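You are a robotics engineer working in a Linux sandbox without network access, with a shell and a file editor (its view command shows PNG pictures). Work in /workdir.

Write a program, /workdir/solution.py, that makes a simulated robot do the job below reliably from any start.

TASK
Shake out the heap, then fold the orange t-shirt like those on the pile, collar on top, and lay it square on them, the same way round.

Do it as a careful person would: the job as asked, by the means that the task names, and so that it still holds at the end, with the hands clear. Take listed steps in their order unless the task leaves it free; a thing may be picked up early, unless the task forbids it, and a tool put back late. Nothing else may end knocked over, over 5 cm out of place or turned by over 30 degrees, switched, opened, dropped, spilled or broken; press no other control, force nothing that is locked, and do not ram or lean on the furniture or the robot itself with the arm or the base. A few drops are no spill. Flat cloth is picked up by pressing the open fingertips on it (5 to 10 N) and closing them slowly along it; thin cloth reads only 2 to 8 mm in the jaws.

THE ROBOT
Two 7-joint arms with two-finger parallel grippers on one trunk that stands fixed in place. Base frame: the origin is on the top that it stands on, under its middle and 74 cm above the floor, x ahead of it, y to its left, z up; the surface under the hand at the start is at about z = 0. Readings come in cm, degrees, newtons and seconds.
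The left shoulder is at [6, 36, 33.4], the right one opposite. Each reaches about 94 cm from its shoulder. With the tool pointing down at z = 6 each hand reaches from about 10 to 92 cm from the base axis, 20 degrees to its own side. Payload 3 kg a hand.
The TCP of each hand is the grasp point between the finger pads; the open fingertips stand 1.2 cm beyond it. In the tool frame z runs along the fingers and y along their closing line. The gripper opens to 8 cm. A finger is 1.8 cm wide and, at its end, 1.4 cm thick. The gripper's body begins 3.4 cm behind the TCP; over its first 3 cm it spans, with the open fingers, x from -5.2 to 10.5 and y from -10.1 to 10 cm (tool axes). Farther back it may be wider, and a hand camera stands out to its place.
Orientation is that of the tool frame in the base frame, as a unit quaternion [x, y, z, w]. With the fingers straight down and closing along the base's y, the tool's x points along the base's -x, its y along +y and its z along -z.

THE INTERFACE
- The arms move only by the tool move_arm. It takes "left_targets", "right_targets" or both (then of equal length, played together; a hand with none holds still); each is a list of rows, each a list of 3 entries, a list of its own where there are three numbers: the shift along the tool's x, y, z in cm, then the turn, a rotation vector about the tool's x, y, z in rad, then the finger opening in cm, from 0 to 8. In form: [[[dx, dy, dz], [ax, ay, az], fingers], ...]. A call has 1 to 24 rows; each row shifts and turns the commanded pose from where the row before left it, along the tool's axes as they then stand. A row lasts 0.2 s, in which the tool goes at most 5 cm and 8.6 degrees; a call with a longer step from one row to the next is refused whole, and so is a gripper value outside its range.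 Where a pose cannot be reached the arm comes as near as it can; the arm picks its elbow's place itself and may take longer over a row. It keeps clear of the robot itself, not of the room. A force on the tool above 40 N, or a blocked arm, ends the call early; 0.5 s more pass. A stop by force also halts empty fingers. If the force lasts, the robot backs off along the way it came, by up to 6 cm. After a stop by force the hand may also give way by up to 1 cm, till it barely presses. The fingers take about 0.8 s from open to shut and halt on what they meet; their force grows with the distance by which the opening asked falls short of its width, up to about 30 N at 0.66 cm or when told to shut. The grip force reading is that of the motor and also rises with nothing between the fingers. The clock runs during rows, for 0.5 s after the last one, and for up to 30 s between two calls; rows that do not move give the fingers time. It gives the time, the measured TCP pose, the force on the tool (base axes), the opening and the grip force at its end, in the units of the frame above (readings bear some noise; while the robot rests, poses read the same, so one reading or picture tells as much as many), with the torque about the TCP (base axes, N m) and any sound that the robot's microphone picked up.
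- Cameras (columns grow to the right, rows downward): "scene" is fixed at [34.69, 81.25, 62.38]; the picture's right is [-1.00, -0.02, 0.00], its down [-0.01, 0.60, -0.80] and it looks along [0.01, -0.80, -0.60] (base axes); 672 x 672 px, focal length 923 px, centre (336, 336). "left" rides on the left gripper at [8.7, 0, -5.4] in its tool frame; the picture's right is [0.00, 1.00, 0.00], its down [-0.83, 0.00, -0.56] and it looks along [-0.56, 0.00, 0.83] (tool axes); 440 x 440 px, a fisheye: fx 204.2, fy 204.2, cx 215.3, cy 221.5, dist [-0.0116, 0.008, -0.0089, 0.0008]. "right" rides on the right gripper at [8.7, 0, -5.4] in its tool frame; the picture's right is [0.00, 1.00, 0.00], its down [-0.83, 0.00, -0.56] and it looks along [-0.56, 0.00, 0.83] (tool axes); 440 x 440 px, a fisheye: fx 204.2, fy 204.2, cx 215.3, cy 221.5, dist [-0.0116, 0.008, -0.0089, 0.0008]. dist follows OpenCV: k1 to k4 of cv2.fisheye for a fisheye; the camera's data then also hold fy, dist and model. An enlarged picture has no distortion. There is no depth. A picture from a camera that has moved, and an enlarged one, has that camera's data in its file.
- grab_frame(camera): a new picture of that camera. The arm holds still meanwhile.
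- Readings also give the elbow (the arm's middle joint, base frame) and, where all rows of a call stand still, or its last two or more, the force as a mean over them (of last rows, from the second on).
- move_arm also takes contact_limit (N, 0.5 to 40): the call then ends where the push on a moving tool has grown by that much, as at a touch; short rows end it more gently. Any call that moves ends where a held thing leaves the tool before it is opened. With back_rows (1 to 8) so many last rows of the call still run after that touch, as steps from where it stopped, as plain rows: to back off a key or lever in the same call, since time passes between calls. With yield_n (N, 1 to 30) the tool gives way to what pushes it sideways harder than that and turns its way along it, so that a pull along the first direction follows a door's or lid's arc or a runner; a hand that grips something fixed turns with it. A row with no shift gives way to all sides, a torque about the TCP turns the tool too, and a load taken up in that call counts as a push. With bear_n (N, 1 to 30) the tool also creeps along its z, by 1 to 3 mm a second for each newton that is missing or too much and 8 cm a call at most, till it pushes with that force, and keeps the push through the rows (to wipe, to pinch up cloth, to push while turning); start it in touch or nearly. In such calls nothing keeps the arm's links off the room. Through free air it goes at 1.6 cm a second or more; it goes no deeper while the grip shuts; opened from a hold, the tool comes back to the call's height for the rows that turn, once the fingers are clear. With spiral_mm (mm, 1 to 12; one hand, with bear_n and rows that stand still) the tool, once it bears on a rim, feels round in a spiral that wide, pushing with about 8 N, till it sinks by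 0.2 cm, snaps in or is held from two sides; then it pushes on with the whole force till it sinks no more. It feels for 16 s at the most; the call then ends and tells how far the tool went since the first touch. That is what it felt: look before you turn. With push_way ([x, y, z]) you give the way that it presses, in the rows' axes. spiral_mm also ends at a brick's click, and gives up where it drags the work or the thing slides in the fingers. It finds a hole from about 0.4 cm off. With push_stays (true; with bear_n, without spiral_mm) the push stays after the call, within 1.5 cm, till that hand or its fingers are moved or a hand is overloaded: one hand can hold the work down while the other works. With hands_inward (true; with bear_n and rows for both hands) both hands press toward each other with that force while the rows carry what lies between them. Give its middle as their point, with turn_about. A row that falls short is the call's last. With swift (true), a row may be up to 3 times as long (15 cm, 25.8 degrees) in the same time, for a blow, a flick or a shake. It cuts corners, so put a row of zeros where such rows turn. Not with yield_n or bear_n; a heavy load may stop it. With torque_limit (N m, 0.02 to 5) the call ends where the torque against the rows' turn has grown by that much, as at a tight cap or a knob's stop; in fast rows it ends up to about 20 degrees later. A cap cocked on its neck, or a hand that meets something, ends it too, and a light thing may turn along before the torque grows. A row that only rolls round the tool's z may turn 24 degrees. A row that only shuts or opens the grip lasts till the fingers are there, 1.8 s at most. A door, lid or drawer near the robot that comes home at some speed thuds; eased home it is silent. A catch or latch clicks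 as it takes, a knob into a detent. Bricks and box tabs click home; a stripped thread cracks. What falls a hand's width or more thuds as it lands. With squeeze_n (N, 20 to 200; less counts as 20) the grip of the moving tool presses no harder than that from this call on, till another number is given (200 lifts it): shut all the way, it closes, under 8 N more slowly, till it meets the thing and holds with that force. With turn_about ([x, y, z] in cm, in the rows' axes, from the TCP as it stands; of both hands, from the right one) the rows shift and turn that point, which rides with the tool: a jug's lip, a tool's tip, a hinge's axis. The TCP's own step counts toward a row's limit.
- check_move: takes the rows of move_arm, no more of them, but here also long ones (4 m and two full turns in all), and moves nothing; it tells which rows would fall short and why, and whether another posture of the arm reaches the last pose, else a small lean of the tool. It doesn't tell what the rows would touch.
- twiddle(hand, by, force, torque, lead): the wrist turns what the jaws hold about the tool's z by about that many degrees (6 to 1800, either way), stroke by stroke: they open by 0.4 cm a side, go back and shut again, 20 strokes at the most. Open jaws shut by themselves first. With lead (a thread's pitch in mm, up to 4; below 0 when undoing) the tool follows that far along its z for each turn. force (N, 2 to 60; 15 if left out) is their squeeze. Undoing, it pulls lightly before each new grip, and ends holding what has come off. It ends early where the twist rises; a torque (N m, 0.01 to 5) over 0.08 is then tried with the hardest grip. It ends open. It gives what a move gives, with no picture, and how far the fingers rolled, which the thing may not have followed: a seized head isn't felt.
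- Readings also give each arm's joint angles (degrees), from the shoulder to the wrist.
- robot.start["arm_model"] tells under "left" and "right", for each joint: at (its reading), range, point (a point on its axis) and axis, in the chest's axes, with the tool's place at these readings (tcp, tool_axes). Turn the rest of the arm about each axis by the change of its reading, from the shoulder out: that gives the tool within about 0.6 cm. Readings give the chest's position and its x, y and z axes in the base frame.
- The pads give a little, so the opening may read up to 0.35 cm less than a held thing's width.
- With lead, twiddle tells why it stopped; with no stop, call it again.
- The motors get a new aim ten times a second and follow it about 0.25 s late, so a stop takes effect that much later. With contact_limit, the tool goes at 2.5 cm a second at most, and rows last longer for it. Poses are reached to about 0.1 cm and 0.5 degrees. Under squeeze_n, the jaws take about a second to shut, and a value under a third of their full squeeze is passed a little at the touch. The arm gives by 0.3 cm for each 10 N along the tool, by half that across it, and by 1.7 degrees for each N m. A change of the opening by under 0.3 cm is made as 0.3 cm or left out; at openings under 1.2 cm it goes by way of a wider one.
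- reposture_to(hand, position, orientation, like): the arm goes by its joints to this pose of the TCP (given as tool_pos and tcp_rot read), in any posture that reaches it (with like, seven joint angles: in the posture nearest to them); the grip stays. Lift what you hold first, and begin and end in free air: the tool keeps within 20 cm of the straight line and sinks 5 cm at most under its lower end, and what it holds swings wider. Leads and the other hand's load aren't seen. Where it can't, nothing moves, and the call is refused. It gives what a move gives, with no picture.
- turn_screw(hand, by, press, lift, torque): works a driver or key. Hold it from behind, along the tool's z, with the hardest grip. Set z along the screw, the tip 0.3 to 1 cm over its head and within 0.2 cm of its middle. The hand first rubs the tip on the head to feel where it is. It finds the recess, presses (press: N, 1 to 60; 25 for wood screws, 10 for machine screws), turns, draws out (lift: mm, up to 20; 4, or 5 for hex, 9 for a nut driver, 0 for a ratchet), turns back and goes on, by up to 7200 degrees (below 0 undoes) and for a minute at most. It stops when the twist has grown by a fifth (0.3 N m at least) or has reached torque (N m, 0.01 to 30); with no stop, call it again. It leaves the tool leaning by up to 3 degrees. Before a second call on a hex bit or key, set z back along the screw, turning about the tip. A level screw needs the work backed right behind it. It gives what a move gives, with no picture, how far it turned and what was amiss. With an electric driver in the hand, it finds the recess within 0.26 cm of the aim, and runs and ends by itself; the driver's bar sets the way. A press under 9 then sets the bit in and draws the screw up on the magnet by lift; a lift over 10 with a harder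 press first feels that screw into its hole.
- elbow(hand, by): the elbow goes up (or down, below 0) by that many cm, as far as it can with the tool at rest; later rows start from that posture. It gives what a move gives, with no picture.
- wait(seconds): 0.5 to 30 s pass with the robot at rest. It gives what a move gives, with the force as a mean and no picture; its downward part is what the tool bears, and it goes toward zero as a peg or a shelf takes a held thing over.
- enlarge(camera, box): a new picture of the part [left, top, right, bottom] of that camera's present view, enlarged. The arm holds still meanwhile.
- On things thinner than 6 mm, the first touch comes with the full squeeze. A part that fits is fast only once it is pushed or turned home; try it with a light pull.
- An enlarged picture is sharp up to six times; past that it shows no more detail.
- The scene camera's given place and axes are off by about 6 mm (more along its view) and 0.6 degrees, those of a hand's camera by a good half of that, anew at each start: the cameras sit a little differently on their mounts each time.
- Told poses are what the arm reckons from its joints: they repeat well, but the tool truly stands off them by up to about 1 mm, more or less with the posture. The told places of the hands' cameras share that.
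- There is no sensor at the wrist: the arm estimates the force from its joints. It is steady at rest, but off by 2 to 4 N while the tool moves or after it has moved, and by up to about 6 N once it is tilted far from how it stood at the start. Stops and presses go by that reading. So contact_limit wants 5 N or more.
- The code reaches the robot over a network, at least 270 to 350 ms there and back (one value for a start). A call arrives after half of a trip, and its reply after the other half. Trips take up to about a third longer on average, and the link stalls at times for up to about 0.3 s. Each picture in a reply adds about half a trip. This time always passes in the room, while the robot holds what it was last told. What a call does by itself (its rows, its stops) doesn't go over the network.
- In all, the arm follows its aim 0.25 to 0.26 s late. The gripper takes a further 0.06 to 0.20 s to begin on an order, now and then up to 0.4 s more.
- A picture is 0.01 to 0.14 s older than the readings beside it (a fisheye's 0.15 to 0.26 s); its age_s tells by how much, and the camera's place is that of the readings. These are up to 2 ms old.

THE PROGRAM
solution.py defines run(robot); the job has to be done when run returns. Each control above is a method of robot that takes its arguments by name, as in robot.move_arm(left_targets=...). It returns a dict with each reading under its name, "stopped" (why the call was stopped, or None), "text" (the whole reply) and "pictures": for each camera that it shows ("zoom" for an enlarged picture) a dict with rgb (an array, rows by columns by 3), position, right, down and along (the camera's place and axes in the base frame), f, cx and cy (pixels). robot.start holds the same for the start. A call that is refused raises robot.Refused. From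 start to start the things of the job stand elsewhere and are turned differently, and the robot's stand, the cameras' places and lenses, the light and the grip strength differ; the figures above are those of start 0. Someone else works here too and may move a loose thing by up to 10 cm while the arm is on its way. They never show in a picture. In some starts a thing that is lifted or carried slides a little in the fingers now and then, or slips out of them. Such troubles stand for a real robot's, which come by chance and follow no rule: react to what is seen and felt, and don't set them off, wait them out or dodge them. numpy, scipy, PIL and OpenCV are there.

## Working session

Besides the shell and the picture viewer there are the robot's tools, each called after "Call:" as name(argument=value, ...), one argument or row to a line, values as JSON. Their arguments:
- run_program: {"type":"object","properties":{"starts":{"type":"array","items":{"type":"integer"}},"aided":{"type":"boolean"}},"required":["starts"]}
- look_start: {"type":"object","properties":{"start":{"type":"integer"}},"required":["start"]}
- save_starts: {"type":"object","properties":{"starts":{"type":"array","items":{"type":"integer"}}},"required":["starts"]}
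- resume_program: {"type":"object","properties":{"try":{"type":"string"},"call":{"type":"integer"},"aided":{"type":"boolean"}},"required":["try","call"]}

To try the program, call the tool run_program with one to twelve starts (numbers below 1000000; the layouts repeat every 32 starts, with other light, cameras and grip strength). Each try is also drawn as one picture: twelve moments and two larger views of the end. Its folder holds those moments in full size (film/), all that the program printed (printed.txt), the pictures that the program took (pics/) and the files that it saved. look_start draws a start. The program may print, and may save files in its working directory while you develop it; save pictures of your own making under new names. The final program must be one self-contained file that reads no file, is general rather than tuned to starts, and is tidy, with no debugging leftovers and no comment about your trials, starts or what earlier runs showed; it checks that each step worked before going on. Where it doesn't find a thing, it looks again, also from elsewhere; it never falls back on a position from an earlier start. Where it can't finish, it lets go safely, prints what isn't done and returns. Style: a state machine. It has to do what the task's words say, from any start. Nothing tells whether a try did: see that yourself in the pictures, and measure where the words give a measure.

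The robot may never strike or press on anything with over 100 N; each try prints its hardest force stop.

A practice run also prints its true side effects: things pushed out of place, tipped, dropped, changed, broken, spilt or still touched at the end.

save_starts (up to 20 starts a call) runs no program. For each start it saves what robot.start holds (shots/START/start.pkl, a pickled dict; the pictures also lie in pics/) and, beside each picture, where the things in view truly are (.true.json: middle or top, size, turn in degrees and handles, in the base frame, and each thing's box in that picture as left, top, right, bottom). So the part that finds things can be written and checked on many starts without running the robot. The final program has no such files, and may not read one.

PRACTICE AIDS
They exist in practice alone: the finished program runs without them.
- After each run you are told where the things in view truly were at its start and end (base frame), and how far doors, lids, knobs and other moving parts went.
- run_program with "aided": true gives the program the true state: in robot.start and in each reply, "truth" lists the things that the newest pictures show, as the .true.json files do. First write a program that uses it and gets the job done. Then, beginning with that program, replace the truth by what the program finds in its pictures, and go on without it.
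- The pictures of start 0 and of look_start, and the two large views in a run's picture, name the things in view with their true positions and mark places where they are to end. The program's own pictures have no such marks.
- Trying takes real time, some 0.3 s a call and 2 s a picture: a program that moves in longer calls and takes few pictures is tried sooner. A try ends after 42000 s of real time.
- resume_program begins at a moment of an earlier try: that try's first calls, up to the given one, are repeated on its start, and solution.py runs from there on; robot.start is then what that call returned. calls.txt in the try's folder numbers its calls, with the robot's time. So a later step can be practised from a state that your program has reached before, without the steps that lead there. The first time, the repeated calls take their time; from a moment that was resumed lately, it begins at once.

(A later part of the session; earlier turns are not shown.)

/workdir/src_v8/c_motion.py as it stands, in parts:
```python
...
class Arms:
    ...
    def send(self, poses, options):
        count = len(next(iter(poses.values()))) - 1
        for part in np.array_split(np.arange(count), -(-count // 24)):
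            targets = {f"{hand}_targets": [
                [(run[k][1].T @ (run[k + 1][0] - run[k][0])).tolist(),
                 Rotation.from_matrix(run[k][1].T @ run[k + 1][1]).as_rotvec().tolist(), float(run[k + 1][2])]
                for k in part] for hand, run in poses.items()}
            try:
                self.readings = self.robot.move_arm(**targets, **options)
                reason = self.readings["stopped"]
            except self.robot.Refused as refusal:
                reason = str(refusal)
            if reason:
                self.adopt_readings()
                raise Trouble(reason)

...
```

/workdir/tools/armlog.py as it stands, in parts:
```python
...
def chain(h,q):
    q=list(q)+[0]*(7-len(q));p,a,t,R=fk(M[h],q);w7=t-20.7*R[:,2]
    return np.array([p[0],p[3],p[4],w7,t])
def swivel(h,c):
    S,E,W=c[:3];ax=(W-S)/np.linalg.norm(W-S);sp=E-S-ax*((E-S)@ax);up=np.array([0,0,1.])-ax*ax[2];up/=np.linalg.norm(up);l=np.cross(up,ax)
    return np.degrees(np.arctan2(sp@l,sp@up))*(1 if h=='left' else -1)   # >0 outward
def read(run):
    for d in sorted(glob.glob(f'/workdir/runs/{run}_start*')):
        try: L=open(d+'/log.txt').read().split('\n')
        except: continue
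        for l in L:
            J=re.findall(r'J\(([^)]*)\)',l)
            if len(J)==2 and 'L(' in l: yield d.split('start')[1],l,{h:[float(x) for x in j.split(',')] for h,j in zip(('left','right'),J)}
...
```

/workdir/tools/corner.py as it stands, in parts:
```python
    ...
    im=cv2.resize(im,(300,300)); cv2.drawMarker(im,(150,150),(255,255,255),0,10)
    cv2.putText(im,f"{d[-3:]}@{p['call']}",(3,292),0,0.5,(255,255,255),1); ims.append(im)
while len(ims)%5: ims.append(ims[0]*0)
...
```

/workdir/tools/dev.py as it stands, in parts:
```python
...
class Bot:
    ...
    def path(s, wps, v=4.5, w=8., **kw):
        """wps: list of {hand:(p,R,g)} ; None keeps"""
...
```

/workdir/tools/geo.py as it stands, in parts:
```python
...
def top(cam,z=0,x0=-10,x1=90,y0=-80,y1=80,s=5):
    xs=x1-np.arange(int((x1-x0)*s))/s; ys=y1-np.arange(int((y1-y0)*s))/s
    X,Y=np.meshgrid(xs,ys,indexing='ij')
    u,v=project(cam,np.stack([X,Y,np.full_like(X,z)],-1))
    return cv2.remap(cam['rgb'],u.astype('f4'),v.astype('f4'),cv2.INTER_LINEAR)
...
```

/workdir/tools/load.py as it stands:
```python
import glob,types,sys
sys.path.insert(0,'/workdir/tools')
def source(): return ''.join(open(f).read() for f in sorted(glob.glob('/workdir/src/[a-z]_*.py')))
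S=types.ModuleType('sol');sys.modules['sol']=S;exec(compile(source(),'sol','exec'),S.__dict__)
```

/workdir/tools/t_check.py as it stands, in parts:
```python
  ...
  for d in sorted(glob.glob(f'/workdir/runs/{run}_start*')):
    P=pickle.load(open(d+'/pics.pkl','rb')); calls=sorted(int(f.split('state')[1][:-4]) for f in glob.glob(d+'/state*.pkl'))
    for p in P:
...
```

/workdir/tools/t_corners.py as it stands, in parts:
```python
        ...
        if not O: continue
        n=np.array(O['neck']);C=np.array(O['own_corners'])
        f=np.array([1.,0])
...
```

View /workdir/viz/a.png

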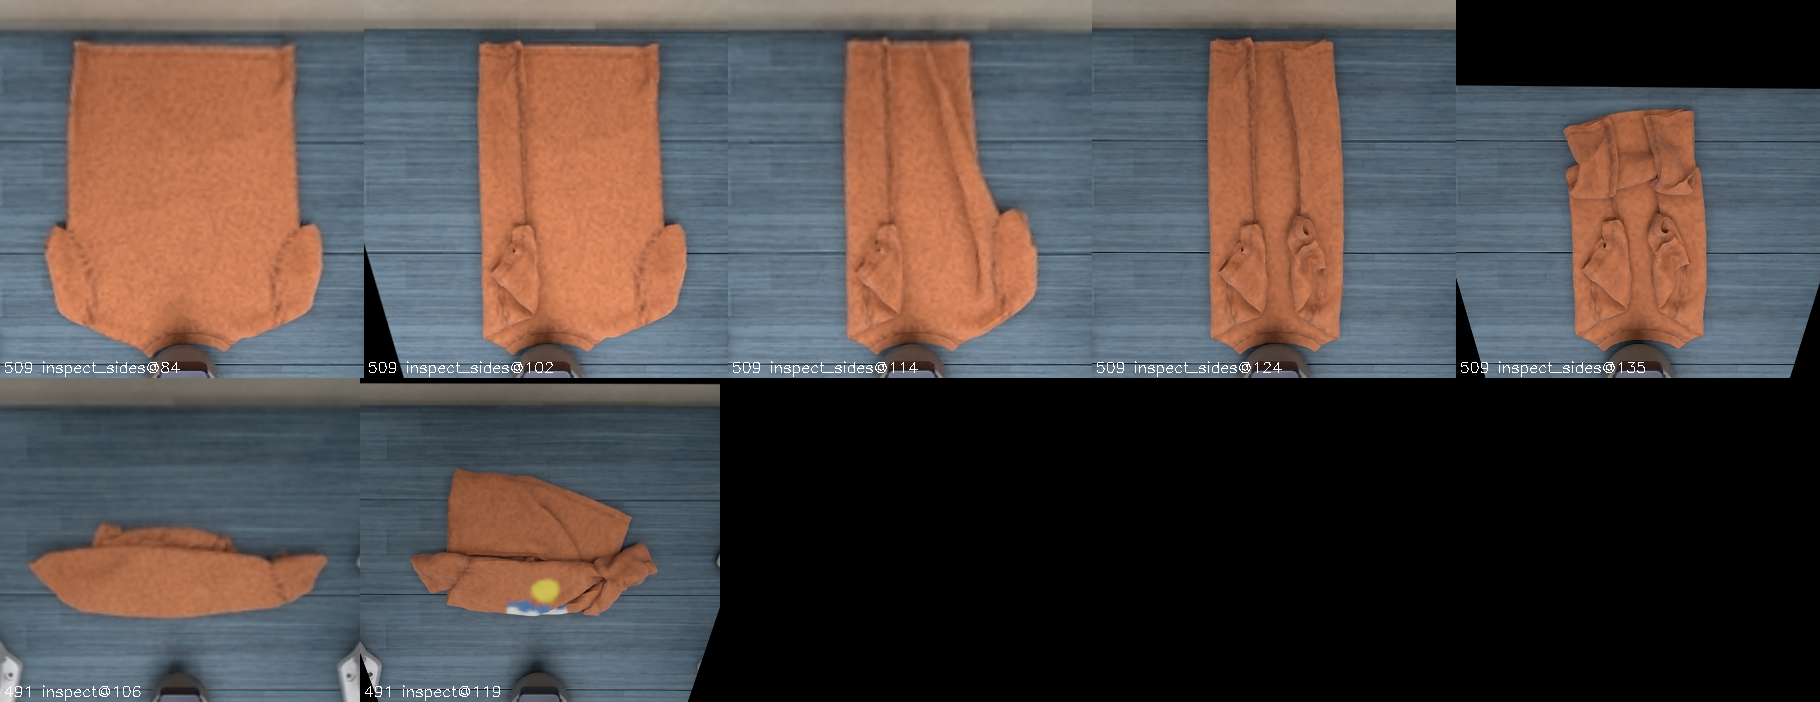

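View /workdir/runs/029_start509/film.png

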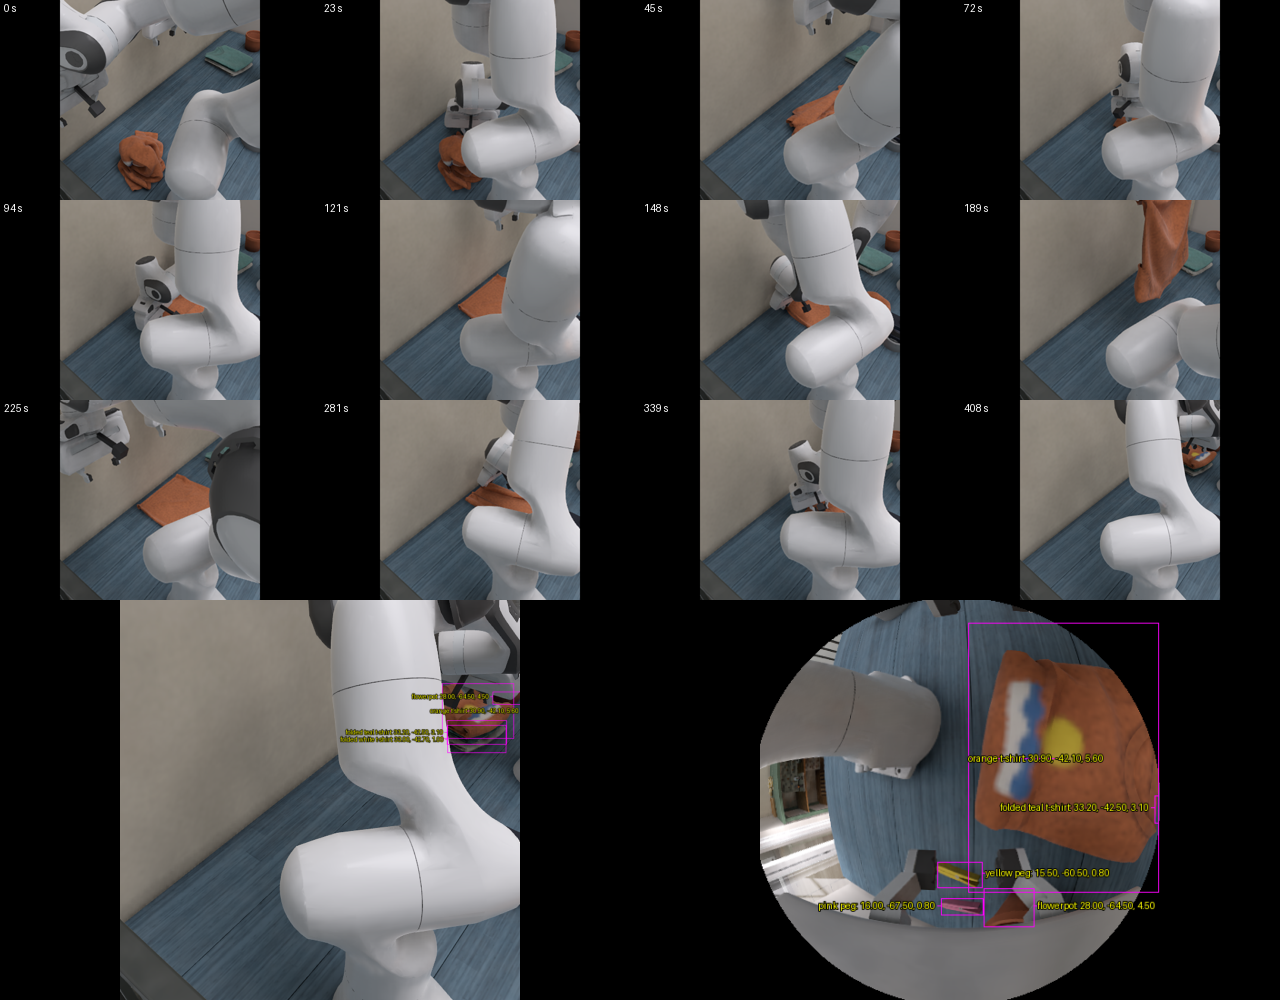

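```bash
cd /workdir; sed -n '57,100p' runs/029_start498/log.txt | sed -E 's/move_arm //; s/ F\([^)]*\)//1' | cut -c1-230; grep -n "^69\|^68\|^67" runs/029_start498/calls.txt | cut -c1-300
```

```text
70 inspect_sides reposture_to t=171.7 n=0 L(37.5,5.5,32.8) g8.0 J(49,-15,-7,134,5,68,40) R(33.0,-16.3,32.7) g8.0 F(2.0,0.8,0.3) J(55,-41,-21,155,-7,64,42)  
71 inspect_sides t=173.2 n=3 L(34.8,6.5,38.0) g8.0 J(49,-21,-6,133,5,76,42) R(36.0,-22.5,38.0) g8.0 F(1.6,1.1,0.4) J(51,-44,-25,148,-11,76,36)  
72 inspect_sides reposture_to t=174.9 n=0 L(34.8,6.5,38.0) g8.0 J(49,-21,-6,133,5,76,42) R(36.0,-22.5,38.0) g8.0 F(-0.1,0.5,1.1) J(28,-40,-6,148,2,75,23)  
75 draw_in t=181.1 n=9 L(42.8,14.5,13.0) g4.99 J(43,3,-14,151,36,28,39) R(43.9,-1.9,13.1) g4.99 F(0.5,2.2,0.6) J(49,13,-8,137,36,29,-32)  
76 draw_in t=183.1 n=5 L(43.0,15.3,3.6) g4.99 J(38,20,-8,145,70,24,6) R(44.3,-2.4,3.4) g4.99 F(0.7,0.2,-0.8) J(46,27,-4,133,38,20,-34)  
77 draw_in t=185.3 n=7 L(42.9,14.7,2.1) g5.02 J(38,23,-7,143,71,23,5) R(44.1,-2.1,2.0) g4.99 F(-0.2,-2.6,7.4) J(46,30,-3,132,39,18,-34)  
78 draw_in t=188.3 n=8 L(43.4,13.7,1.9) g0.0 J(38,24,-6,142,73,23,4) R(43.4,-1.3,1.8) g0.31 F(1.4,1.7,-0.2) J(46,30,-2,132,39,18,-34)  
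79 recover t=189.4 n=1 L(43.3,13.7,2.9) g0.0 J(39,22,-7,142,71,24,6) R(43.3,-1.3,2.8) g0.31 F(0.8,2.2,-0.9) J(47,28,-3,133,38,19,-33)  
80 recover t=192.4 n=7 L(43.5,14.8,5.7) g3.01 J(39,17,-9,145,64,25,11) R(43.6,-1.9,5.7) g3.01 F(1.7,2.9,0.0) J(48,24,-5,135,35,22,-30)  
81 recover t=193.7 n=2 L(43.5,14.8,11.7) g3.01 J(40,7,-14,147,45,35,28) R(43.5,-1.9,11.7) g3.01 F(1.0,2.6,-0.5) J(50,15,-9,137,28,28,-24)  
82 inspect_sides t=196.8 n=10 L(35.4,6.4,38.0) g8.0 J(52,-20,-9,132,4,76,43) R(36.1,-22.6,37.9) g8.0 F(0.8,1.0,-0.8) J(41,-37,-16,144,-5,81,30)  
85 draw_in t=203.7 n=13 L(39.0,10.1,25.5) g6.51 J(65,-20,-32,152,7,42,-40) R(39.9,-12.1,25.6) g6.42 F(0.6,1.0,0.4) J(57,-20,-27,152,10,43,3)  
86 draw_in t=207.5 n=12 L(42.7,13.7,12.9) g4.99 J(84,6,-54,150,42,30,-146) R(43.7,-1.6,13.1) g4.93 F(0.2,1.8,0.1) J(67,14,-26,137,44,31,-36)  
87 draw_in t=211.3 n=5 L(43.0,14.6,3.7) g4.99 J(-11,25,38,149,36,10,-151) R(43.9,-2.2,3.2) g4.93 F(0.9,2.1,1.1) J(66,30,-19,133,56,19,-46)  
88 draw_in t=213.7 n=7 L(43.1,14.7,2.1) g4.99 J(-9,28,35,148,35,8,-149) R(44.0,-2.3,1.9) g4.93 F(1.5,1.5,0.5) J(64,32,-18,132,57,18,-46) stopped in row 7 (right hand): the arm was blocked; the commanded pose is now the measured on
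89 recover t=214.8 n=1 L(43.1,14.6,3.1) g4.99 J(-10,26,36,148,35,9,-149) R(43.9,-2.2,2.8) g4.93 F(1.6,0.6,0.7) J(65,30,-19,133,56,19,-45)  
90 recover t=217.3 n=7 L(43.4,15.7,5.9) g3.01 J(-13,20,38,150,36,14,-149) R(44.0,-2.7,5.8) g3.04 F(1.0,2.2,-0.1) J(67,25,-22,135,50,21,-41)  
91 recover t=218.6 n=2 L(43.3,15.7,12.0) g3.01 J(-17,6,43,152,40,25,-149) R(43.9,-2.8,11.8) g3.04 F(0.4,1.3,-0.1) J(70,16,-29,136,37,32,-31)  
92 inspect_sides elbow t=219.8 n=0 L(43.3,15.7,12.0) g3.01 J(-17,6,43,151,40,25,-149) R(44.0,-2.7,11.8) g3.04 F(0.3,1.2,0.0) J(70,16,-29,136,37,32,-31)  
93 inspect_sides t=223.4 n=13 L(39.4,11.0,25.5) g5.49 J(-13,-18,47,142,21,60,-49) R(40.0,-12.7,25.6) g5.52 F(0.5,2.1,-0.1) J(72,-16,-39,144,-5,58,17)  
94 inspect_sides t=226.7 n=12 L(35.3,6.5,38.0) g8.0 J(-20,-36,52,130,31,86,18) R(36.1,-22.6,38.2) g8.0 F(1.5,0.6,-0.4) J(57,-41,-28,143,-12,83,38)  
95 inspect_sides reposture_to t=229.0 n=0 L(35.3,6.4,38.0) g8.0 J(25,-21,16,131,12,77,36) R(36.1,-22.6,38.1) g8.0 F(1.6,0.7,-0.2) J(57,-41,-28,143,-12,83,38)  
96 inspect_sides reposture_to t=230.7 n=0 L(35.3,6.4,38.0) g8.0 J(24,-21,16,132,12,77,36) R(36.0,-22.5,38.1) g8.0 F(2.0,-0.3,-0.3) J(34,-36,-10,143,-2,81,27)  
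99 draw_in t=237.9 n=14 L(39.1,10.1,25.5) g6.39 J(36,-18,-0,152,12,41,-50) R(39.9,-12.1,25.5) g6.39 F(1.2,2.3,0.3) J(47,-19,-16,152,15,44,7)  
100 draw_in t=241.9 n=13 L(43.0,13.8,12.9) g4.9 J(42,3,-11,153,25,21,-144) R(43.6,-1.6,13.0) g4.9 F(0.0,2.4,-0.4) J(50,13,-9,138,58,29,-38)  
101 draw_in t=245.5 n=7 L(43.2,14.7,3.9) g4.9 J(-8,24,35,148,42,11,-169) R(43.4,-2.1,3.2) g4.9 F(0.1,2.1,0.2) J(54,28,-6,136,49,7,-26)  
102 draw_in t=247.8 n=7 L(43.1,14.1,2.4) g4.87 J(-5,27,33,147,41,8,-168) R(43.6,-1.8,1.8) g4.87 F(-3.7,1.4,9.0) J(54,31,-5,135,50,6,-27)  
103 draw_in t=250.5 n=8 L(43.6,13.2,2.2) g0.22 J(-5,28,33,146,40,8,-167) R(43.4,-1.5,1.8) g0.37 F(0.2,2.7,4.1) J(54,31,-5,134,50,7,-26) stopped in row 8 (left hand): the arm was blocked (forearm on the other arm); the commanded po
104 draw_in t=252.6 n=6 L(33.7,13.0,3.2) g0.22 J(-6,21,40,156,48,15,-168) R(33.5,-0.7,3.1) g0.37 F(-0.1,1.6,1.3) J(68,23,-11,143,42,17,-10)  
105 draw_in t=255.3 n=7 L(34.5,14.0,5.9) g3.01 J(-9,13,41,157,47,22,-166) R(33.7,-0.9,6.0) g2.94 F(1.1,0.5,0.1) J(72,18,-17,145,38,20,-7)  
106 draw_in t=256.8 n=2 L(34.5,14.1,11.9) g3.01 J(-10,-3,43,158,49,37,-164) R(33.8,-0.9,12.1) g2.94 F(-0.6,0.1,0.9) J(73,8,-22,145,27,33,0)  
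107 inspect_sides t=260.6 n=14 L(34.9,10.3,25.5) g5.74 J(-17,-30,55,147,33,65,-62) R(34.9,-11.7,25.4) g5.64 F(1.0,1.6,-0.2) J(65,-22,-27,150,-4,57,29)  
108 inspect_sides t=264.0 n=13 L(35.3,6.6,37.9) g8.0 J(-30,-45,57,129,39,91,11) R(36.0,-22.4,37.9) g7.94 F(2.9,2.1,-0.5) J(53,-39,-25,143,-10,82,36)  
109 inspect_sides reposture_to t=266.7 n=0 L(35.3,6.6,37.9) g8.0 J(24,-21,16,132,13,77,35) R(36.0,-22.4,37.9) g7.94 F(3.0,2.1,-0.3) J(53,-39,-25,143,-10,82,36)  
110 inspect_sides reposture_to t=268.5 n=0 L(35.3,6.6,37.9) g8.0 J(24,-21,16,132,13,77,35) R(36.0,-22.4,38.0) g7.94 F(3.0,1.5,-0.1) J(28,-35,-5,144,1,81,24)  
113 fold_hem t=274.7 n=17 L(42.0,11.5,13.0) g7.41 J(20,4,12,150,55,28,69) R(40.7,-0.4,13.0) g5.86 F(0.3,0.9,0.4) J(64,12,-23,139,69,36,-105)  
114 fold_hem t=276.8 n=6 L(42.1,12.9,3.4) g7.41 J(16,22,13,144,80,24,38) R(40.7,-1.2,3.0) g5.86 F(-0.3,1.3,2.6) J(68,29,-19,134,86,21,-118)  
115 fold_hem t=279.1 n=7 L(42.0,11.9,1.8) g7.35 J(17,25,14,142,84,22,35) R(40.7,-0.9,2.0) g5.86 F(-0.3,1.9,1.9) J(68,30,-18,133,88,21,-119)  
116 fold_hem t=281.6 n=8 L(38.8,11.8,1.8) g0.71 J(17,23,16,145,90,22,31) R(38.1,-0.4,1.8) g0.5 F(0.4,2.1,3.2) J(69,29,-16,135,92,18,-120)  
117 fold_hem t=285.1 n=13 L(17.8,12.9,4.8) g0.68 J(30,7,20,167,75,35,65) R(17.3,0.1,4.7) g0.47 F(0.2,0.3,0.4) J(74,16,-12,153,101,46,-122)  
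118 fold_hem t=287.6 n=7 L(14.9,14.1,7.2) g2.98 J(15,-4,40,174,78,40,68) R(14.3,-1.3,6.8) g3.04 F(0.6,0.7,-1.1) J(75,9,-10,159,103,44,-121)  
119 fold_hem t=289.2 n=3 L(14.8,14.2,13.2) g2.98 J(9,-9,33,168,51,68,86) R(14.3,-1.4,12.8) g3.04 F(0.6,2.7,-0.5) J(75,-5,-10,164,93,40,-107)  
120 inspect_packet t=294.8 n=23 L(36.0,19.9,37.9) g7.97 J(12,-30,10,139,10,85,18) R(36.3,-31.1,38.0) g8.0 F(0.1,0.5,-1.4) J(21,-37,-11,143,-3,87,14)  
122 inspect_packet t=297.3 n=4 L(34.0,6.4,38.0) g7.97 J(18,-21,22,130,17,82,33) R(36.0,-22.6,38.0) g8.0 F(0.6,1.1,-0.5) J(26,-32,-4,140,4,86,22)  
67:67 163.5 s elbow
68:68 165.0 s elbow
69:69 169.7 s move_arm
```

```bash
cd /workdir; grep -E "^(5[0-9]|6[0-3]|8[2-9]|90) " runs/029_start491/log.txt | sed -E 's/move_arm //' | cut -c1-250; echo; grep -E "^(3[5-9]|4[0-7]) " runs/029_start510/log.txt | sed -E 's/move_arm //' | cut -c1-250
```

```text
51 spread_out elbow t=117.8 n=0 L(33.9,-0.1,37.9) g7.98 F(-0.4,0.6,-0.8) J(38,-16,12,128,7,71,47) R(36.0,-28.9,38.0) g8.01 F(1.0,0.7,1.4) J(13,-43,0,149,1,79,12)  
52 spread_out t=120.6 n=9 L(45.2,15.1,12.9) g3.48 F(-1.4,-0.2,-0.7) J(20,5,10,149,-69,28,93) R(45.0,-13.9,12.9) g3.51 F(-0.5,-1.0,1.1) J(1,6,31,148,-69,31,94)  
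53 spread_out t=122.7 n=6 L(44.4,15.0,2.7) g3.48 F(-0.3,-0.5,-0.2) J(20,24,2,142,-82,11,102) R(44.5,-13.7,2.8) g3.51 F(0.8,-2.1,1.8) J(-1,26,24,141,-86,20,103)  
54 spread_out t=124.9 n=7 L(44.8,15.0,1.8) g3.46 F(-0.9,-0.1,6.6) J(20,26,2,141,-84,10,104) R(44.6,-13.7,2.0) g3.51 F(0.8,-0.2,1.7) J(-0,28,24,140,-88,21,105)  
55 spread_out t=127.3 n=8 L(44.9,13.5,1.8) g0.26 F(-0.6,0.7,1.8) J(21,26,3,140,-80,12,102) R(44.9,-12.1,1.9) g0.29 F(0.7,-0.8,2.2) J(1,29,25,138,-85,22,104)  
56 spread_out t=131.9 n=13 L(28.8,13.2,51.9) g0.26 F(-1.1,0.6,-1.1) J(10,-46,21,128,15,95,27) R(29.1,-13.3,51.9) g0.29 F(0.1,-1.1,1.2) J(-4,-50,29,127,22,99,18)  
57 spread_out t=135.1 n=8 L(29.1,13.3,52.0) g0.26 F(-0.9,0.4,-1.1) J(10,-45,21,128,15,95,27) R(28.9,-13.2,52.0) g0.29 F(0.6,-2.0,1.0) J(-4,-50,28,127,22,99,19)  
58 spread_out t=138.5 n=12 L(7.0,13.2,39.0) g0.26 F(-0.2,0.5,-0.3) J(27,-77,30,155,36,106,41) R(7.0,-13.3,38.9) g0.29 F(0.7,1.2,-0.9) J(16,-83,33,154,40,114,32)  
59 spread_out t=143.6 n=8 L(43.0,13.1,4.7) g0.26 F(-1.6,0.8,-0.1) J(48,20,-13,144,-58,24,90) R(45.0,-13.4,3.2) g0.29 F(0.2,-1.9,1.3) J(75,31,-43,147,-42,-0,80)  [('left hand out of reach, approached as far as the arm can', 'row 7 (row 7: the arm woul
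60 recover t=148.6 n=18 L(13.7,13.3,44.8) g0.26 F(-0.6,-0.5,0.3) J(60,-60,7,148,6,92,63) R(13.6,-13.1,44.6) g0.29 F(-0.3,0.6,0.3) J(70,-59,1,148,0,91,71)  
61 recover t=153.0 n=17 L(44.9,13.6,2.9) g0.26 F(-0.9,-0.8,-1.0) J(73,30,-40,144,-48,7,85) R(44.9,-12.2,2.8) g0.29 F(0.3,-1.6,3.4) J(69,29,-29,148,8,-1,36)  
62 recover t=154.0 n=1 L(44.9,13.6,3.8) g0.26 F(-0.6,-0.9,0.2) J(73,28,-40,145,-48,8,84) R(44.9,-12.2,3.8) g0.29 F(2.4,-0.9,1.9) J(71,27,-31,149,8,-0,36)  
63 recover t=156.6 n=7 L(43.8,12.8,6.5) g3.02 F(0.0,-0.7,-0.8) J(76,21,-41,147,-48,14,84) R(44.1,-11.9,6.7) g2.99 F(0.0,-2.2,1.7) J(81,23,-41,151,7,4,37)  
83 shake_open t=213.8 n=19 L(34.8,22.5,13.0) g3.95 F(-0.1,0.7,-0.4) J(38,-10,-13,164,-4,37,-79) R(30.5,-17.5,13.0) g3.98 F(1.2,0.3,0.2) J(29,-10,10,163,-0,41,-37)  
84 shake_open t=215.6 n=5 L(34.8,22.1,2.6) g3.95 F(-0.6,0.6,-0.3) J(42,14,-18,163,-33,9,-51) R(30.6,-17.3,2.6) g3.98 F(-0.1,-0.8,1.8) J(31,13,3,162,-23,15,-18)  
85 shake_open t=217.9 n=7 L(34.9,22.3,2.1) g3.95 F(-1.9,0.5,8.0) J(42,16,-19,162,-34,7,-50) R(30.6,-17.5,1.6) g3.98 F(0.8,-0.2,7.5) J(32,16,1,162,-26,13,-16)  
86 shake_open t=220.5 n=3 L(34.9,22.2,2.0) g0.47 F(-0.6,0.3,9.0) J(43,16,-19,162,-34,8,-50) R(30.6,-17.6,1.5) g0.42 F(-4.3,0.0,23.6) J(32,16,2,162,-26,13,-16)  
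87 shake_open t=221.6 n=12 L(34.8,22.3,2.1) g0.47 F(-0.2,-0.9,-0.5) J(42,16,-18,162,-35,8,-49) R(30.6,-17.5,1.5) g0.42 F(-4.6,-1.0,25.5) J(32,16,2,162,-26,13,-16) stopped in row 1 (right hand): the force on the tool passed its limit at 65 N (the read
88 recover t=222.8 n=1 L(34.9,22.2,2.9) g0.47 F(-0.3,-0.7,-0.6) J(37,14,-10,160,-26,20,-56) R(30.6,-17.6,2.5) g0.42 F(-1.2,0.5,0.9) J(24,14,10,161,-15,20,-26)  
89 recover t=223.8 n=1 L(34.9,22.2,3.8) g0.47 F(0.0,1.1,-0.8) J(37,12,-10,160,-26,21,-56) R(30.5,-17.6,3.5) g0.42 F(1.2,1.0,-0.3) J(24,12,11,162,-14,21,-27)  
90 recover t=231.2 n=7 L(35.1,21.4,6.8) g3.04 F(1.0,0.7,-0.6) J(36,5,-8,160,-22,27,-59) R(31.0,-17.1,6.5) g3.02 F(0.4,1.1,0.6) J(22,5,15,162,-7,27,-32)  

36 spread_out t=87.9 n=17 L(34.3,18.3,25.5) g5.66 F(-0.2,-1.3,1.1) J(20,-31,11,160,10,55,29) R(38.0,-10.2,25.5) g5.71 F(0.9,0.4,1.3) J(45,-18,-7,150,-2,47,-55)  
37 spread_out t=92.0 n=16 L(34.4,27.3,13.0) g3.48 F(0.8,-0.2,1.9) J(10,-11,8,164,2,42,27) R(40.0,-0.5,13.1) g3.5 F(-0.1,-0.7,0.0) J(54,11,-8,139,3,30,-148)  
38 spread_out t=93.9 n=5 L(35.0,27.3,2.7) g3.48 F(1.4,0.8,1.2) J(7,13,9,162,7,20,20) R(40.1,-0.6,2.4) g3.5 F(0.6,-1.1,1.4) J(49,28,-2,134,12,22,-156)  
39 spread_out t=96.2 n=7 L(34.9,27.3,1.9) g3.48 F(1.5,0.3,2.8) J(7,15,8,161,6,18,20) R(40.1,-0.5,1.4) g3.48 F(0.2,-2.3,10.4) J(48,29,-1,134,13,20,-156)  
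40 spread_out t=98.7 n=8 L(35.0,25.7,1.8) g0.38 F(0.1,2.8,2.1) J(9,16,9,160,7,18,23) R(39.7,1.0,1.5) g0.36 F(0.6,-1.3,4.1) J(49,30,-1,132,12,21,-154)  
41 spread_out t=102.1 n=12 L(29.1,26.9,52.4) g0.38 F(1.2,-0.6,-1.6) J(17,-50,2,132,3,103,19) R(29.0,1.0,52.5) g0.36 F(0.5,0.5,-1.5) J(58,-21,-0,113,-0,89,-122)  
42 spread_out t=104.5 n=8 L(29.0,26.8,52.5) g0.38 F(0.6,-0.5,0.3) J(17,-50,2,132,3,104,18) R(29.1,0.9,52.5) g0.36 F(0.0,-0.6,0.5) J(57,-21,1,113,0,89,-122)  
43 spread_out t=108.3 n=14 L(7.0,26.7,41.6) g0.38 F(2.3,-2.5,1.2) J(26,-68,35,150,3,133,30) R(7.0,0.8,41.5) g0.36 F(0.2,1.4,-0.9) J(70,-24,-6,138,46,94,-124)  
44 spread_out t=109.5 n=11 L(8.2,26.7,40.5) g0.38 F(0.6,-1.2,1.7) J(24,-65,35,152,3,131,30) R(8.3,0.8,40.4) g0.36 F(1.5,2.2,-1.3) J(69,-31,-3,144,43,82,-126)  [('left hand out of reach, approached as far as the arm can', 'row 1 (row 1: the arm would 
45 recover t=114.9 n=20 L(35.2,26.1,2.8) g0.38 F(1.4,0.8,2.5) J(10,13,7,160,-5,22,34) R(39.8,1.0,2.5) g0.36 F(1.3,-1.7,-0.1) J(53,28,-5,133,-3,23,-139)  
46 recover t=115.9 n=1 L(35.1,26.0,3.9) g0.38 F(2.1,-0.6,0.2) J(10,11,8,161,-4,24,33) R(39.8,1.0,3.5) g0.36 F(-0.4,-1.4,-0.8) J(53,27,-5,133,-3,24,-139)  
47 recover t=118.4 n=7 L(35.9,25.7,6.7) g2.98 F(1.2,0.6,-1.3) J(10,5,9,160,-2,30,32) R(39.8,1.2,6.5) g3.0 F(0.9,-1.2,-1.2) J(53,22,-5,134,-4,28,-139)  
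```

```bash
cd /workdir; grep -E "^(59|6[0-9]) " runs/029_start498/log.txt | sed -E 's/move_arm //' | cut -c1-420; grep -E "^(59) " runs/029_start491/log.txt | cut -c170-700;  grep -E "^(44) " runs/029_start510/log.txt | cut -c170-700; grep -h -o "the arm would[^)]*" runs/02[89]*/log.txt | cut -c1-100| sort | uniq -c; grep -n "^69 " -A3 runs/029_start498/calls.txt | head; cat tools/replan.py; cat tools/armlog.py | head -30; cat tools/fk.py
```

```text
60 fold_side t=148.5 n=8 L(49.1,-7.6,13.1) g3.47 F(-0.5,1.8,-0.9) J(52,24,-6,121,-18,26,62) R(22.6,-12.8,12.9) g3.5 F(0.7,0.9,-1.2) J(63,-14,-19,168,31,40,18)  
61 fold_side t=150.6 n=6 L(48.7,-7.5,2.4) g3.47 F(-0.5,0.0,-0.3) J(54,38,-9,118,-23,14,70) R(22.9,-12.6,2.4) g3.5 F(-0.6,1.0,1.5) J(80,14,-16,164,60,15,4)  
62 fold_side t=152.9 n=7 L(49.0,-7.5,1.6) g3.5 F(-2.6,1.7,8.0) J(54,40,-9,117,-23,14,69) R(22.8,-12.7,1.9) g3.47 F(-0.6,1.4,5.4) J(79,16,-15,163,64,15,1)  
63 fold_side t=155.3 n=8 L(49.1,-6.0,1.6) g0.4 F(-1.3,-0.9,2.5) J(53,39,-9,119,-24,13,69) R(22.7,-11.1,2.0) g0.31 F(1.3,1.3,2.6) J(80,16,-15,161,61,15,6)  
64 fold_side t=158.3 n=10 L(49.2,1.8,2.9) g0.4 F(-0.2,0.7,0.1) J(65,35,-24,126,-33,21,76) R(22.5,5.2,2.9) g0.31 F(2.4,2.9,2.3) J(111,28,-34,144,18,15,62)  
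65 fold_side t=160.8 n=7 L(48.1,1.1,5.5) g2.98 F(-0.3,2.1,-0.6) J(67,31,-24,127,-33,24,76) R(21.9,5.4,5.9) g3.01 F(1.7,2.2,1.0) J(117,24,-41,146,14,19,66)  
66 fold_side t=162.3 n=3 L(48.2,1.0,11.6) g2.98 F(-0.5,1.3,-1.3) J(67,22,-23,129,-32,32,72) R(21.9,5.4,11.9) g3.01 F(0.9,2.2,2.6) J(138,14,-64,154,-3,11,79)  
67 inspect_sides elbow t=163.5 n=0 L(48.2,1.0,11.6) g2.98 F(-0.5,1.5,-1.5) J(67,22,-23,129,-32,32,72) R(21.9,5.5,11.9) g3.01 F(1.2,2.1,2.7) J(138,14,-64,154,-3,11,79)  
68 inspect_sides elbow t=165.0 n=0 L(48.2,1.0,11.6) g2.98 F(-0.5,1.4,-1.5) J(67,22,-23,129,-32,32,72) R(22.0,5.4,11.9) g3.01 F(0.6,1.8,2.8) J(125,10,-55,153,-22,12,93)  
69 inspect_sides t=169.7 n=12 L(37.5,5.5,32.8) g8.0 F(-0.8,0.2,-1.4) J(49,-15,-7,134,5,68,40) R(33.0,-16.3,32.6) g8.0 F(1.6,1.6,0.4) J(87,-57,-48,153,-33,74,65) stopped in row 12 (right hand): the arm was blocked (forearm on something outside); the commanded pose is now the measured one 
 [('left hand out of reach, approached as far as the arm can', 'row 7 (row 7: the arm would meet the other arm; short by 2.6 cm and 3.0 degrees)')]
('left hand out of reach, approached as far as the arm can', 'row 1 (row 1: the arm would meet the other arm; short by 0.7 cm and 1.0 degrees)'), ('right hand out of reach, approached as far as the arm can', 'row 1 (row 1: the arm would meet the other arm; short by 0.5 cm and 4.0 degrees)')]
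      1 the arm would meet the other arm; short by 0.4 cm and 8.0 degrees
      1 the arm would meet the other arm; short by 0.5 cm and 4.0 degrees
      1 the arm would meet the other arm; short by 0.7 cm and 1.0 degrees
      1 the arm would meet the other arm; short by 2.6 cm and 3.0 degrees
      1 the arm would meet the robot's body; short by 0.5 cm and 0.0 degrees
      1 the arm would meet the robot's body; short by 0.6 cm and 0.0 degrees
      4 the arm would meet the robot's body; short by 0.9 cm and 0.0 degrees
69:69 169.7 s move_arm
70-70 171.7 s reposture_to
71-71 173.2 s move_arm
72-72 174.9 s reposture_to
# replan.py RUNDIR CALL : run one state offline from a saved state with a kinematic stand-in robot; print the poses
import sys,pickle,numpy as np
sys.path.insert(0,'/workdir/tools')
from load import S
from scipy.spatial.transform import Rotation as Rot
np.set_printoptions(precision=1,suppress=True,linewidth=200)
def thaw(v):
    if isinstance(v, dict): return {k: thaw(x) for k, x in v.items()}
    if isinstance(v, list): return [thaw(x) for x in v]
    if isinstance(v, tuple) and len(v) == 3 and isinstance(v[0], str) and v[0] == 'obj':
        o = object.__new__(getattr(S,v[1])); o.__dict__.update(thaw(v[2])); return o
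    return v
class Bot:
    class Refused(Exception): pass
    def __init__(m,start,r): m.start=start;m.r=dict(r);m.show=True
    def move_arm(m,left_targets=None,right_targets=None,**k):
        r=dict(m.r);out=[]
        for h,rows in(('left',left_targets),('right',right_targets)):
            if not rows: continue
            p=np.array(r[h+'_tool_pos']);R=Rot.from_quat(r[h+'_tcp_rot'])
            for d,a,g in rows: p=p+R.apply(d);R=R*Rot.from_rotvec(a);r[h+'_finger_gap']=max(g,.3)
            r[h+'_tool_pos']=p.tolist();r[h+'_tcp_rot']=R.as_quat().tolist();r[h+'_elbow']=[0,0,99];M=R.as_matrix()
            out.append(f"{h[0]} {p} cam {S.bearing(M[:2,0]):.0f} lean {S.unit(-M[:2,2])*np.degrees(np.arccos(min(-M[2,2],1)))} g {g:.1f} n {len(rows)}")
        if m.show: print('  ',' | '.join(out),k or '')
        r['stopped']=None;m.r=r;return r
    def elbow(m,**k): return m.r
    def reposture_to(m,**k): return m.r
def job_at(run,call):
    d=pickle.load(open(f'/workdir/runs/{run}/state{call}.pkl','rb'));r=d.pop('readings');job=S.Job(Bot(d.pop('start'),r));st=d.pop('state')
    job.arms.readings=r;job.arms.aims=thaw(d.pop('aims'));job.room.__dict__.update(thaw(d.pop('room')));job.__dict__.update(thaw(d));return job,st
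if __name__=='__main__':
    job,st=job_at(sys.argv[1],sys.argv[2]);print(st);print(getattr(job,sys.argv[3] if len(sys.argv)>3 else st)())
import re,glob,pickle,numpy as np,sys
sys.path.insert(0,'/workdir/tools')
from fk import fk
np.set_printoptions(precision=1,suppress=True,linewidth=220)
M=pickle.load(open('/workdir/shots/0/start.pkl','rb'))['arm_model']
def seg(a,b,c,d):
    s=np.linspace(0,1,25)[:,None];P=a+s*(b-a);Q=c+s*(d-c);D=np.linalg.norm(P[:,None]-Q[None],axis=2);i,j=np.unravel_index(D.argmin(),D.shape);return D.min(),i/24,j/24
def chain(h,q):
    q=list(q)+[0]*(7-len(q));p,a,t,R=fk(M[h],q);w7=t-20.7*R[:,2]
    return np.array([p[0],p[3],p[4],w7,t])
def swivel(h,c):
    S,E,W=c[:3];ax=(W-S)/np.linalg.norm(W-S);sp=E-S-ax*((E-S)@ax);up=np.array([0,0,1.])-ax*ax[2];up/=np.linalg.norm(up);l=np.cross(up,ax)
    return np.degrees(np.arctan2(sp@l,sp@up))*(1 if h=='left' else -1)   # >0 outward
def read(run):
    for d in sorted(glob.glob(f'/workdir/runs/{run}_start*')):
        try: L=open(d+'/log.txt').read().split('\n')
        except: continue
        for l in L:
            J=re.findall(r'J\(([^)]*)\)',l)
            if len(J)==2 and 'L(' in l: yield d.split('start')[1],l,{h:[float(x) for x in j.split(',')] for h,j in zip(('left','right'),J)}
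N='UFWH'
if __name__=='__main__':
    best={}
    for st,l,J in read(sys.argv[1]):
        c={h:chain(h,J[h]) for h in J}
        D={N[i]+N[j]:seg(*c['left'][i:i+2],*c['right'][j:j+2]) for i in range(4) for j in range(4)}
        bad='meet' in l or 'blocked' in l
        if bad: print(st,l.split()[0],l.split()[1],'sw %.0f %.0f'%(swivel('left',c['left']),swivel('right',c['right'])),c['left'][-1],c['right'][-1],' '.join('%s %.1f(%.1f,%.1f)'%(k,*v) for k,v in sorted(D.items(),key=lambda kv:kv[1][0])[:4]),'|',re.findall(r"(left|right) hand|short by ([\d.]+)|(blocked[^;]*)",l)[:2])
        else:
            for k,v in D.items(): best.setdefault(''.join(sorted(k)),[]).append((round(v[0],1),st,l.split()[0]))
import numpy as np
from scipy.spatial.transform import Rotation as Ro
def fk(model, q):
    R=np.eye(3); t=np.zeros(3); pts=[]; axs=[]
    for a0,a,p,ax in zip(model['at'],q,model['point'],model['axis']):
        p=np.array(p);ax=np.array(ax)/np.linalg.norm(ax)
        pts.append(R@p+t); axs.append(R@ax)
        Q=Ro.from_rotvec(ax*np.radians(a-a0)).as_matrix()
        t=R@(p-Q@p)+t; R=R@Q
    return np.array(pts)+[0,0,33.4], np.array(axs), R@np.array(model['tcp'])+t+[0,0,33.4], R@np.array(model['tool_axes']).T
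```

```bash
cd /workdir; cat > /tmp/elb.py <<'E'
import sys; sys.path.insert(0,'/workdir/tools')
from armlog import *
LEFT={**{i:55 for i in range(32)},4:60,8:60,10:60,21:60,7:65,14:65,18:65,30:65,16:70}
out=[]
for run in sys.argv[1:]:
    prev=None
    for st,l,J in read(run):
        for h in J:
            c=chain(h,J[h]); E=c[1]; L=LEFT[int(st)%32]
            out.append((h,run,st,l.split()[0],l.split()[1],abs(E[1]),E[2],E[1]-(L-132) if h=='right' else 0,J[h][:3],prev and prev[0]==st and prev[1][h][:3],c[-1],swivel(h,c)))
        prev=(st,J)
for h in ('right','left'):
    rows=sorted([o for o in out if o[0]==h],key=lambda o:-o[5])
    print(h)
    for o in rows[:22]: print(' ',o[1],o[2],o[3],o[4],'|y| %.1f z %.1f gap %.1f'%o[5:8],o[8],'from',o[9],o[10],'sw %.0f'%o[11])
E
python3 /tmp/elb.py 027 028 029
```

```text
right
  028 457 60 inspect_sides |y| 64.4 z 49.3 gap 12.6 [-97.0, 70.0, 131.0] from [-38.0, -6.0, 108.0] [ 36.2 -29.6  38. ] sw 72
  029 497 64 inspect_sides |y| 61.1 z 54.3 gap 15.9 [-107.0, 60.0, 135.0] from [-60.0, -11.0, 130.0] [ 36.2 -29.3  38.2] sw 57
  029 509 57 spread_out |y| 60.8 z 52.5 gap 16.2 [-75.0, 68.0, 161.0] from [-90.0, 49.0, 153.0] [  7.1 -13.2  38.3] sw 35
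  029 509 81 inspect_sides |y| 60.4 z 54.7 gap 16.6 [-113.0, 60.0, 140.0] from [-30.0, 13.0, 56.0] [ 35.9 -29.2  38.1] sw 53
  029 498 69 inspect_sides |y| 59.8 z 55.2 gap 7.2 [87.0, -57.0, -48.0] from [125.0, 10.0, -55.0] [ 33.1 -16.4  32.4] sw 50
  027 433 41 turn_over |y| 59.4 z 55.9 gap 17.6 [82.0, -61.0, 3.0] from [77.0, -46.0, -20.0] [  7.  -14.   41.4] sw -6
  027 428 43 turn_over |y| 59.0 z 55.5 gap 18.0 [73.0, -62.0, -1.0] from [70.0, -44.0, -16.0] [ 13.4 -14.   40.9] sw 2
  029 509 62 inspect_sides |y| 58.1 z 56.5 gap 18.9 [-119.0, 56.0, 143.0] from [-94.0, -10.0, 130.0] [ 36.2 -29.4  38.3] sw 46
  029 509 63 inspect_sides |y| 58.1 z 56.5 gap 18.9 [-119.0, 56.0, 143.0] from [-119.0, 56.0, 143.0] [ 36.2 -29.4  38.3] sw 46
  027 435 42 turn_over |y| 58.1 z 54.9 gap 18.9 [68.0, -63.0, 12.0] from [60.0, -42.0, -10.0] [  7.  -14.   41.4] sw -24
  029 510 134 stack |y| 57.8 z 57.6 gap 9.2 [72.0, -42.0, -82.0] from [69.0, -39.0, -89.0] [ 22.  -30.2  15.5] sw 42
  027 437 66 turn_over |y| 57.6 z 56.3 gap 14.4 [71.0, -60.0, 9.0] from [63.0, -37.0, -9.0] [ 8.6 -9.5 41.7] sw -16
  027 419 54 turn_over |y| 57.6 z 56.3 gap 19.4 [69.0, -60.0, 2.0] from [65.0, -41.0, -12.0] [ 13.6 -12.5  42. ] sw -4
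  029 510 133 stack |y| 57.4 z 58.0 gap 9.6 [69.0, -39.0, -89.0] from [73.0, -27.0, -86.0] [ 21.6 -30.3   9.4] sw 40
  029 491 60 recover |y| 57.4 z 56.8 gap 19.6 [70.0, -59.0, 1.0] from [75.0, 31.0, -43.0] [ 13.9 -13.1  45. ] sw -2
  027 425 44 turn_over |y| 57.2 z 54.4 gap 19.8 [63.0, -64.0, 15.0] from [55.0, -42.0, -7.0] [  7.1 -13.9  42. ] sw -30
  027 417 46 turn_over |y| 57.1 z 54.9 gap 19.9 [64.0, -63.0, 15.0] from [56.0, -42.0, -8.0] [  7.1 -13.9  41.7] sw -29
  027 416 44 turn_over |y| 56.8 z 55.3 gap 20.2 [64.0, -62.0, 15.0] from [54.0, -39.0, -5.0] [  7.  -11.6  41.3] sw -27
  027 424 42 turn_over |y| 56.7 z 57.9 gap 15.3 [74.0, -56.0, 2.0] from [69.0, -38.0, -14.0] [ 11.9 -10.4  41.4] sw -3
  029 491 65 inspect_sides |y| 56.6 z 57.8 gap 20.4 [59.0, -53.0, -35.0] from [80.0, 7.0, -46.0] [ 36.2 -28.3  38.2] sw 41
  029 491 66 inspect_sides |y| 56.6 z 57.8 gap 20.4 [59.0, -53.0, -35.0] from [59.0, -53.0, -35.0] [ 36.2 -28.3  38.2] sw 41
  029 510 131 stack |y| 56.0 z 57.2 gap 11.0 [45.0, -50.0, -57.0] from [88.0, 31.0, -22.0] [ 40.5 -37.5  27. ] sw 45
left
  027 416 44 turn_over |y| 58.8 z 55.5 gap 0.0 [74.0, -62.0, 8.0] from [69.0, -46.0, -16.0] [ 7.3 16.  41.7] sw -16
  029 509 42 spread_out |y| 58.2 z 54.6 gap 0.0 [66.0, -64.0, 8.0] from [58.0, -42.0, -8.0] [ 7.1 13.2 39.8] sw -15
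  028 467 41 spread_out |y| 57.5 z 54.4 gap 0.0 [64.0, -64.0, 15.0] from [56.0, -40.0, -6.0] [ 7.2 12.5 41.1] sw -29
  028 477 42 spread_out |y| 57.3 z 54.6 gap 0.0 [62.0, -64.0, 10.0] from [53.0, -41.0, -5.0] [ 7.1 13.6 41.4] sw -20
  027 426 56 turn_over |y| 57.2 z 54.4 gap 0.0 [63.0, -64.0, 15.0] from [55.0, -45.0, -9.0] [ 7.1 16.3 41.4] sw -30
  028 477 67 fold_side |y| 56.9 z 55.3 gap 0.0 [46.0, -58.0, -43.0] from [75.0, -17.0, -22.0] [36.  43.8 38.3] sw 53
  027 445 60 turn_over |y| 56.7 z 53.9 gap 0.0 [60.0, -65.0, 17.0] from [52.0, -42.0, -5.0] [ 7.3 14.4 41.1] sw -34
  027 419 54 turn_over |y| 56.7 z 55.0 gap 0.0 [60.0, -63.0, 7.0] from [55.0, -44.0, -8.0] [13.4 16.1 41.1] sw -14
  029 491 43 spread_out |y| 55.7 z 53.5 gap 0.0 [55.0, -66.0, 16.0] from [44.0, -40.0, 1.0] [ 6.7 13.5 39. ] sw -31
  029 491 60 recover |y| 55.7 z 56.3 gap 0.0 [60.0, -60.0, 7.0] from [48.0, 20.0, -13.0] [13.5 13.3 45. ] sw -14
  029 496 125 hang |y| 55.6 z 59.5 gap 0.0 [72.0, -49.0, -31.0] from [80.0, 25.0, -32.0] [38.1 28.5 57.3] sw 51
  029 496 126 hang |y| 55.6 z 59.5 gap 0.0 [72.0, -49.0, -31.0] from [72.0, -49.0, -31.0] [38.1 28.5 57.3] sw 51
  029 490 43 spread_out |y| 55.3 z 53.5 gap 0.0 [54.0, -66.0, 17.0] from [44.0, -42.0, -1.0] [ 7.  14.9 41.8] sw -36
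  027 424 42 turn_over |y| 55.2 z 55.4 gap 0.0 [56.0, -62.0, 9.0] from [52.0, -46.0, -8.0] [12.2 17.5 41.4] sw -18
  027 437 66 turn_over |y| 55.2 z 53.5 gap 0.0 [53.0, -66.0, 15.0] from [46.0, -48.0, -6.0] [ 8.5 19.5 41.4] sw -33
  028 450 43 spread_out |y| 55.1 z 54.0 gap 0.0 [54.0, -65.0, 16.0] from [42.0, -40.0, 1.0] [ 6.8 13.1 41.5] sw -32
  028 448 43 spread_out |y| 54.9 z 53.0 gap 0.0 [52.0, -67.0, 18.0] from [43.0, -43.0, -0.0] [ 7.4 15.3 41.1] sw -38
  027 417 46 turn_over |y| 54.7 z 52.8 gap 0.0 [52.0, -67.0, 22.0] from [41.0, -42.0, 2.0] [ 6.9 13.7 41.4] sw -45
  027 425 44 turn_over |y| 54.7 z 52.8 gap 0.0 [52.0, -67.0, 22.0] from [41.0, -41.0, 2.0] [ 6.7 14.  41.3] sw -45
  027 420 46 turn_over |y| 54.4 z 53.4 gap 0.0 [51.0, -66.0, 18.0] from [42.0, -42.0, 0.0] [10.  14.7 41.3] sw -37
  027 420 53 inspect |y| 54.3 z 56.7 gap 0.0 [56.0, -59.0, 8.0] from [50.0, -60.0, 12.0] [14.3 14.9 45.4] sw -16
  027 420 54 inspect |y| 54.3 z 56.7 gap 0.0 [56.0, -59.0, 8.0] from [56.0, -59.0, 8.0] [14.3 14.9 45.4] sw -16
```

```bash
cd /workdir; cat > /tmp/rs.py <<'E'
import sys,glob,pickle,numpy as np,cv2
sys.path.insert(0,'/workdir/tools')
from geo import *
run=sys.argv[1]; ims=[]; s=6; x0,x1,y0,y1=20,60,-26,36
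for d in sorted(glob.glob(f'/workdir/runs/{run}_start*')):
    P=pickle.load(open(d+'/pics.pkl','rb')); seen=False
    for p in P:
        if p['tag'] in('inspect_sides','check'): seen=True
        if seen and p['tag']=='inspect' and p['zoom']:
            im=top(p,.6,x0,x1,y0,y1,s); t=[t for t in p['truth'] or [] if t['name'].startswith('orange')]
            if t:
                t=t[0]
                for n,q in list(zip(('H0','H1','S2','S3'),t['own_corners']))+[('N',t['neck'])]:
                    u,v=int((y1-q[1])*s),int((x1-q[0])*s); cv2.circle(im,(u,v),3,(0,255,255),-1); cv2.putText(im,n,(u+2,v-2),0,.4,(0,255,255),1)
            cv2.putText(im,f"{d[-3:]}@{p['call']}",(3,im.shape[0]-6),0,0.5,(255,255,255),1); ims.append(im)
per=5; ims+=[np.zeros_like(ims[0])]*(-len(ims)%per)
cv2.imwrite('/workdir/viz/a.png',np.vstack([np.hstack(ims[i:i+per]) for i in range(0,len(ims),per)])[...,::-1])
E
python3 /tmp/rs.py 029; for s in 480 483 484 490 492 496 497 502 510 491; do echo $s $(grep " hang move" runs/029_start$s/log.txt | awk '$4~/t=/' | grep -E "n=(3) " | sed -E 's/ J\([^)]*\)//g; s/ F\([^)]*\)//g; s/ hang move_arm t=[0-9.]* n=3//' | grep -E "g0\." | sed -E 's/[LR]\([^)]*\) g[78][.0-9]*//' | tr '\n' '|'); done
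```

```text
480 13 L(50.1,23.9,1.4) g0.34 |106 L(23.4,-30.7,6.1) g0.36 |123 L(40.7,7.9,1.7) g0.32 |
483 13 L(58.4,18.7,1.6) g0.45 |111 R(46.6,-28.6,6.1) g0.48 |128 R(35.1,2.1,1.9) g0.21 |
484 14 L(53.8,23.5,1.7) g0.43 |86 L(34.3,6.4,2.2) g0.39 |102 R(34.8,7.0,1.7) g0.04 |
490 14 L(37.6,30.0,1.7) g0.42 |120 R(28.6,-46.0,6.0) g0.47 |134 R(37.8,10.7,1.6) g0.4 |
492 15 L(50.0,12.2,1.6) g0.38 |114 R(36.8,-41.1,6.4) g0.7 |131 L(44.2,8.7,1.8) g0.38 |
496 14 L(44.3,36.8,1.6) g0.38 |123 L(42.1,-17.6,6.2) g0.3 |
497 16 L(45.8,25.7,1.7) g0.41 |126 R(33.4,-33.0,6.2) g0.59 |146 R(28.7,4.2,1.6) g0.33 |
502 14 L(56.5,28.4,1.6) g0.36 |114 R(45.0,-34.8,6.3) g0.6 |
510 14 L(40.8,34.6,1.7) g0.38 |144 L(25.2,-17.0,6.2) g0.46 |
491 14 L(31.5,19.8,1.7) g0.39 |74 L(35.5,-16.6,1.6) g0.36 |
```

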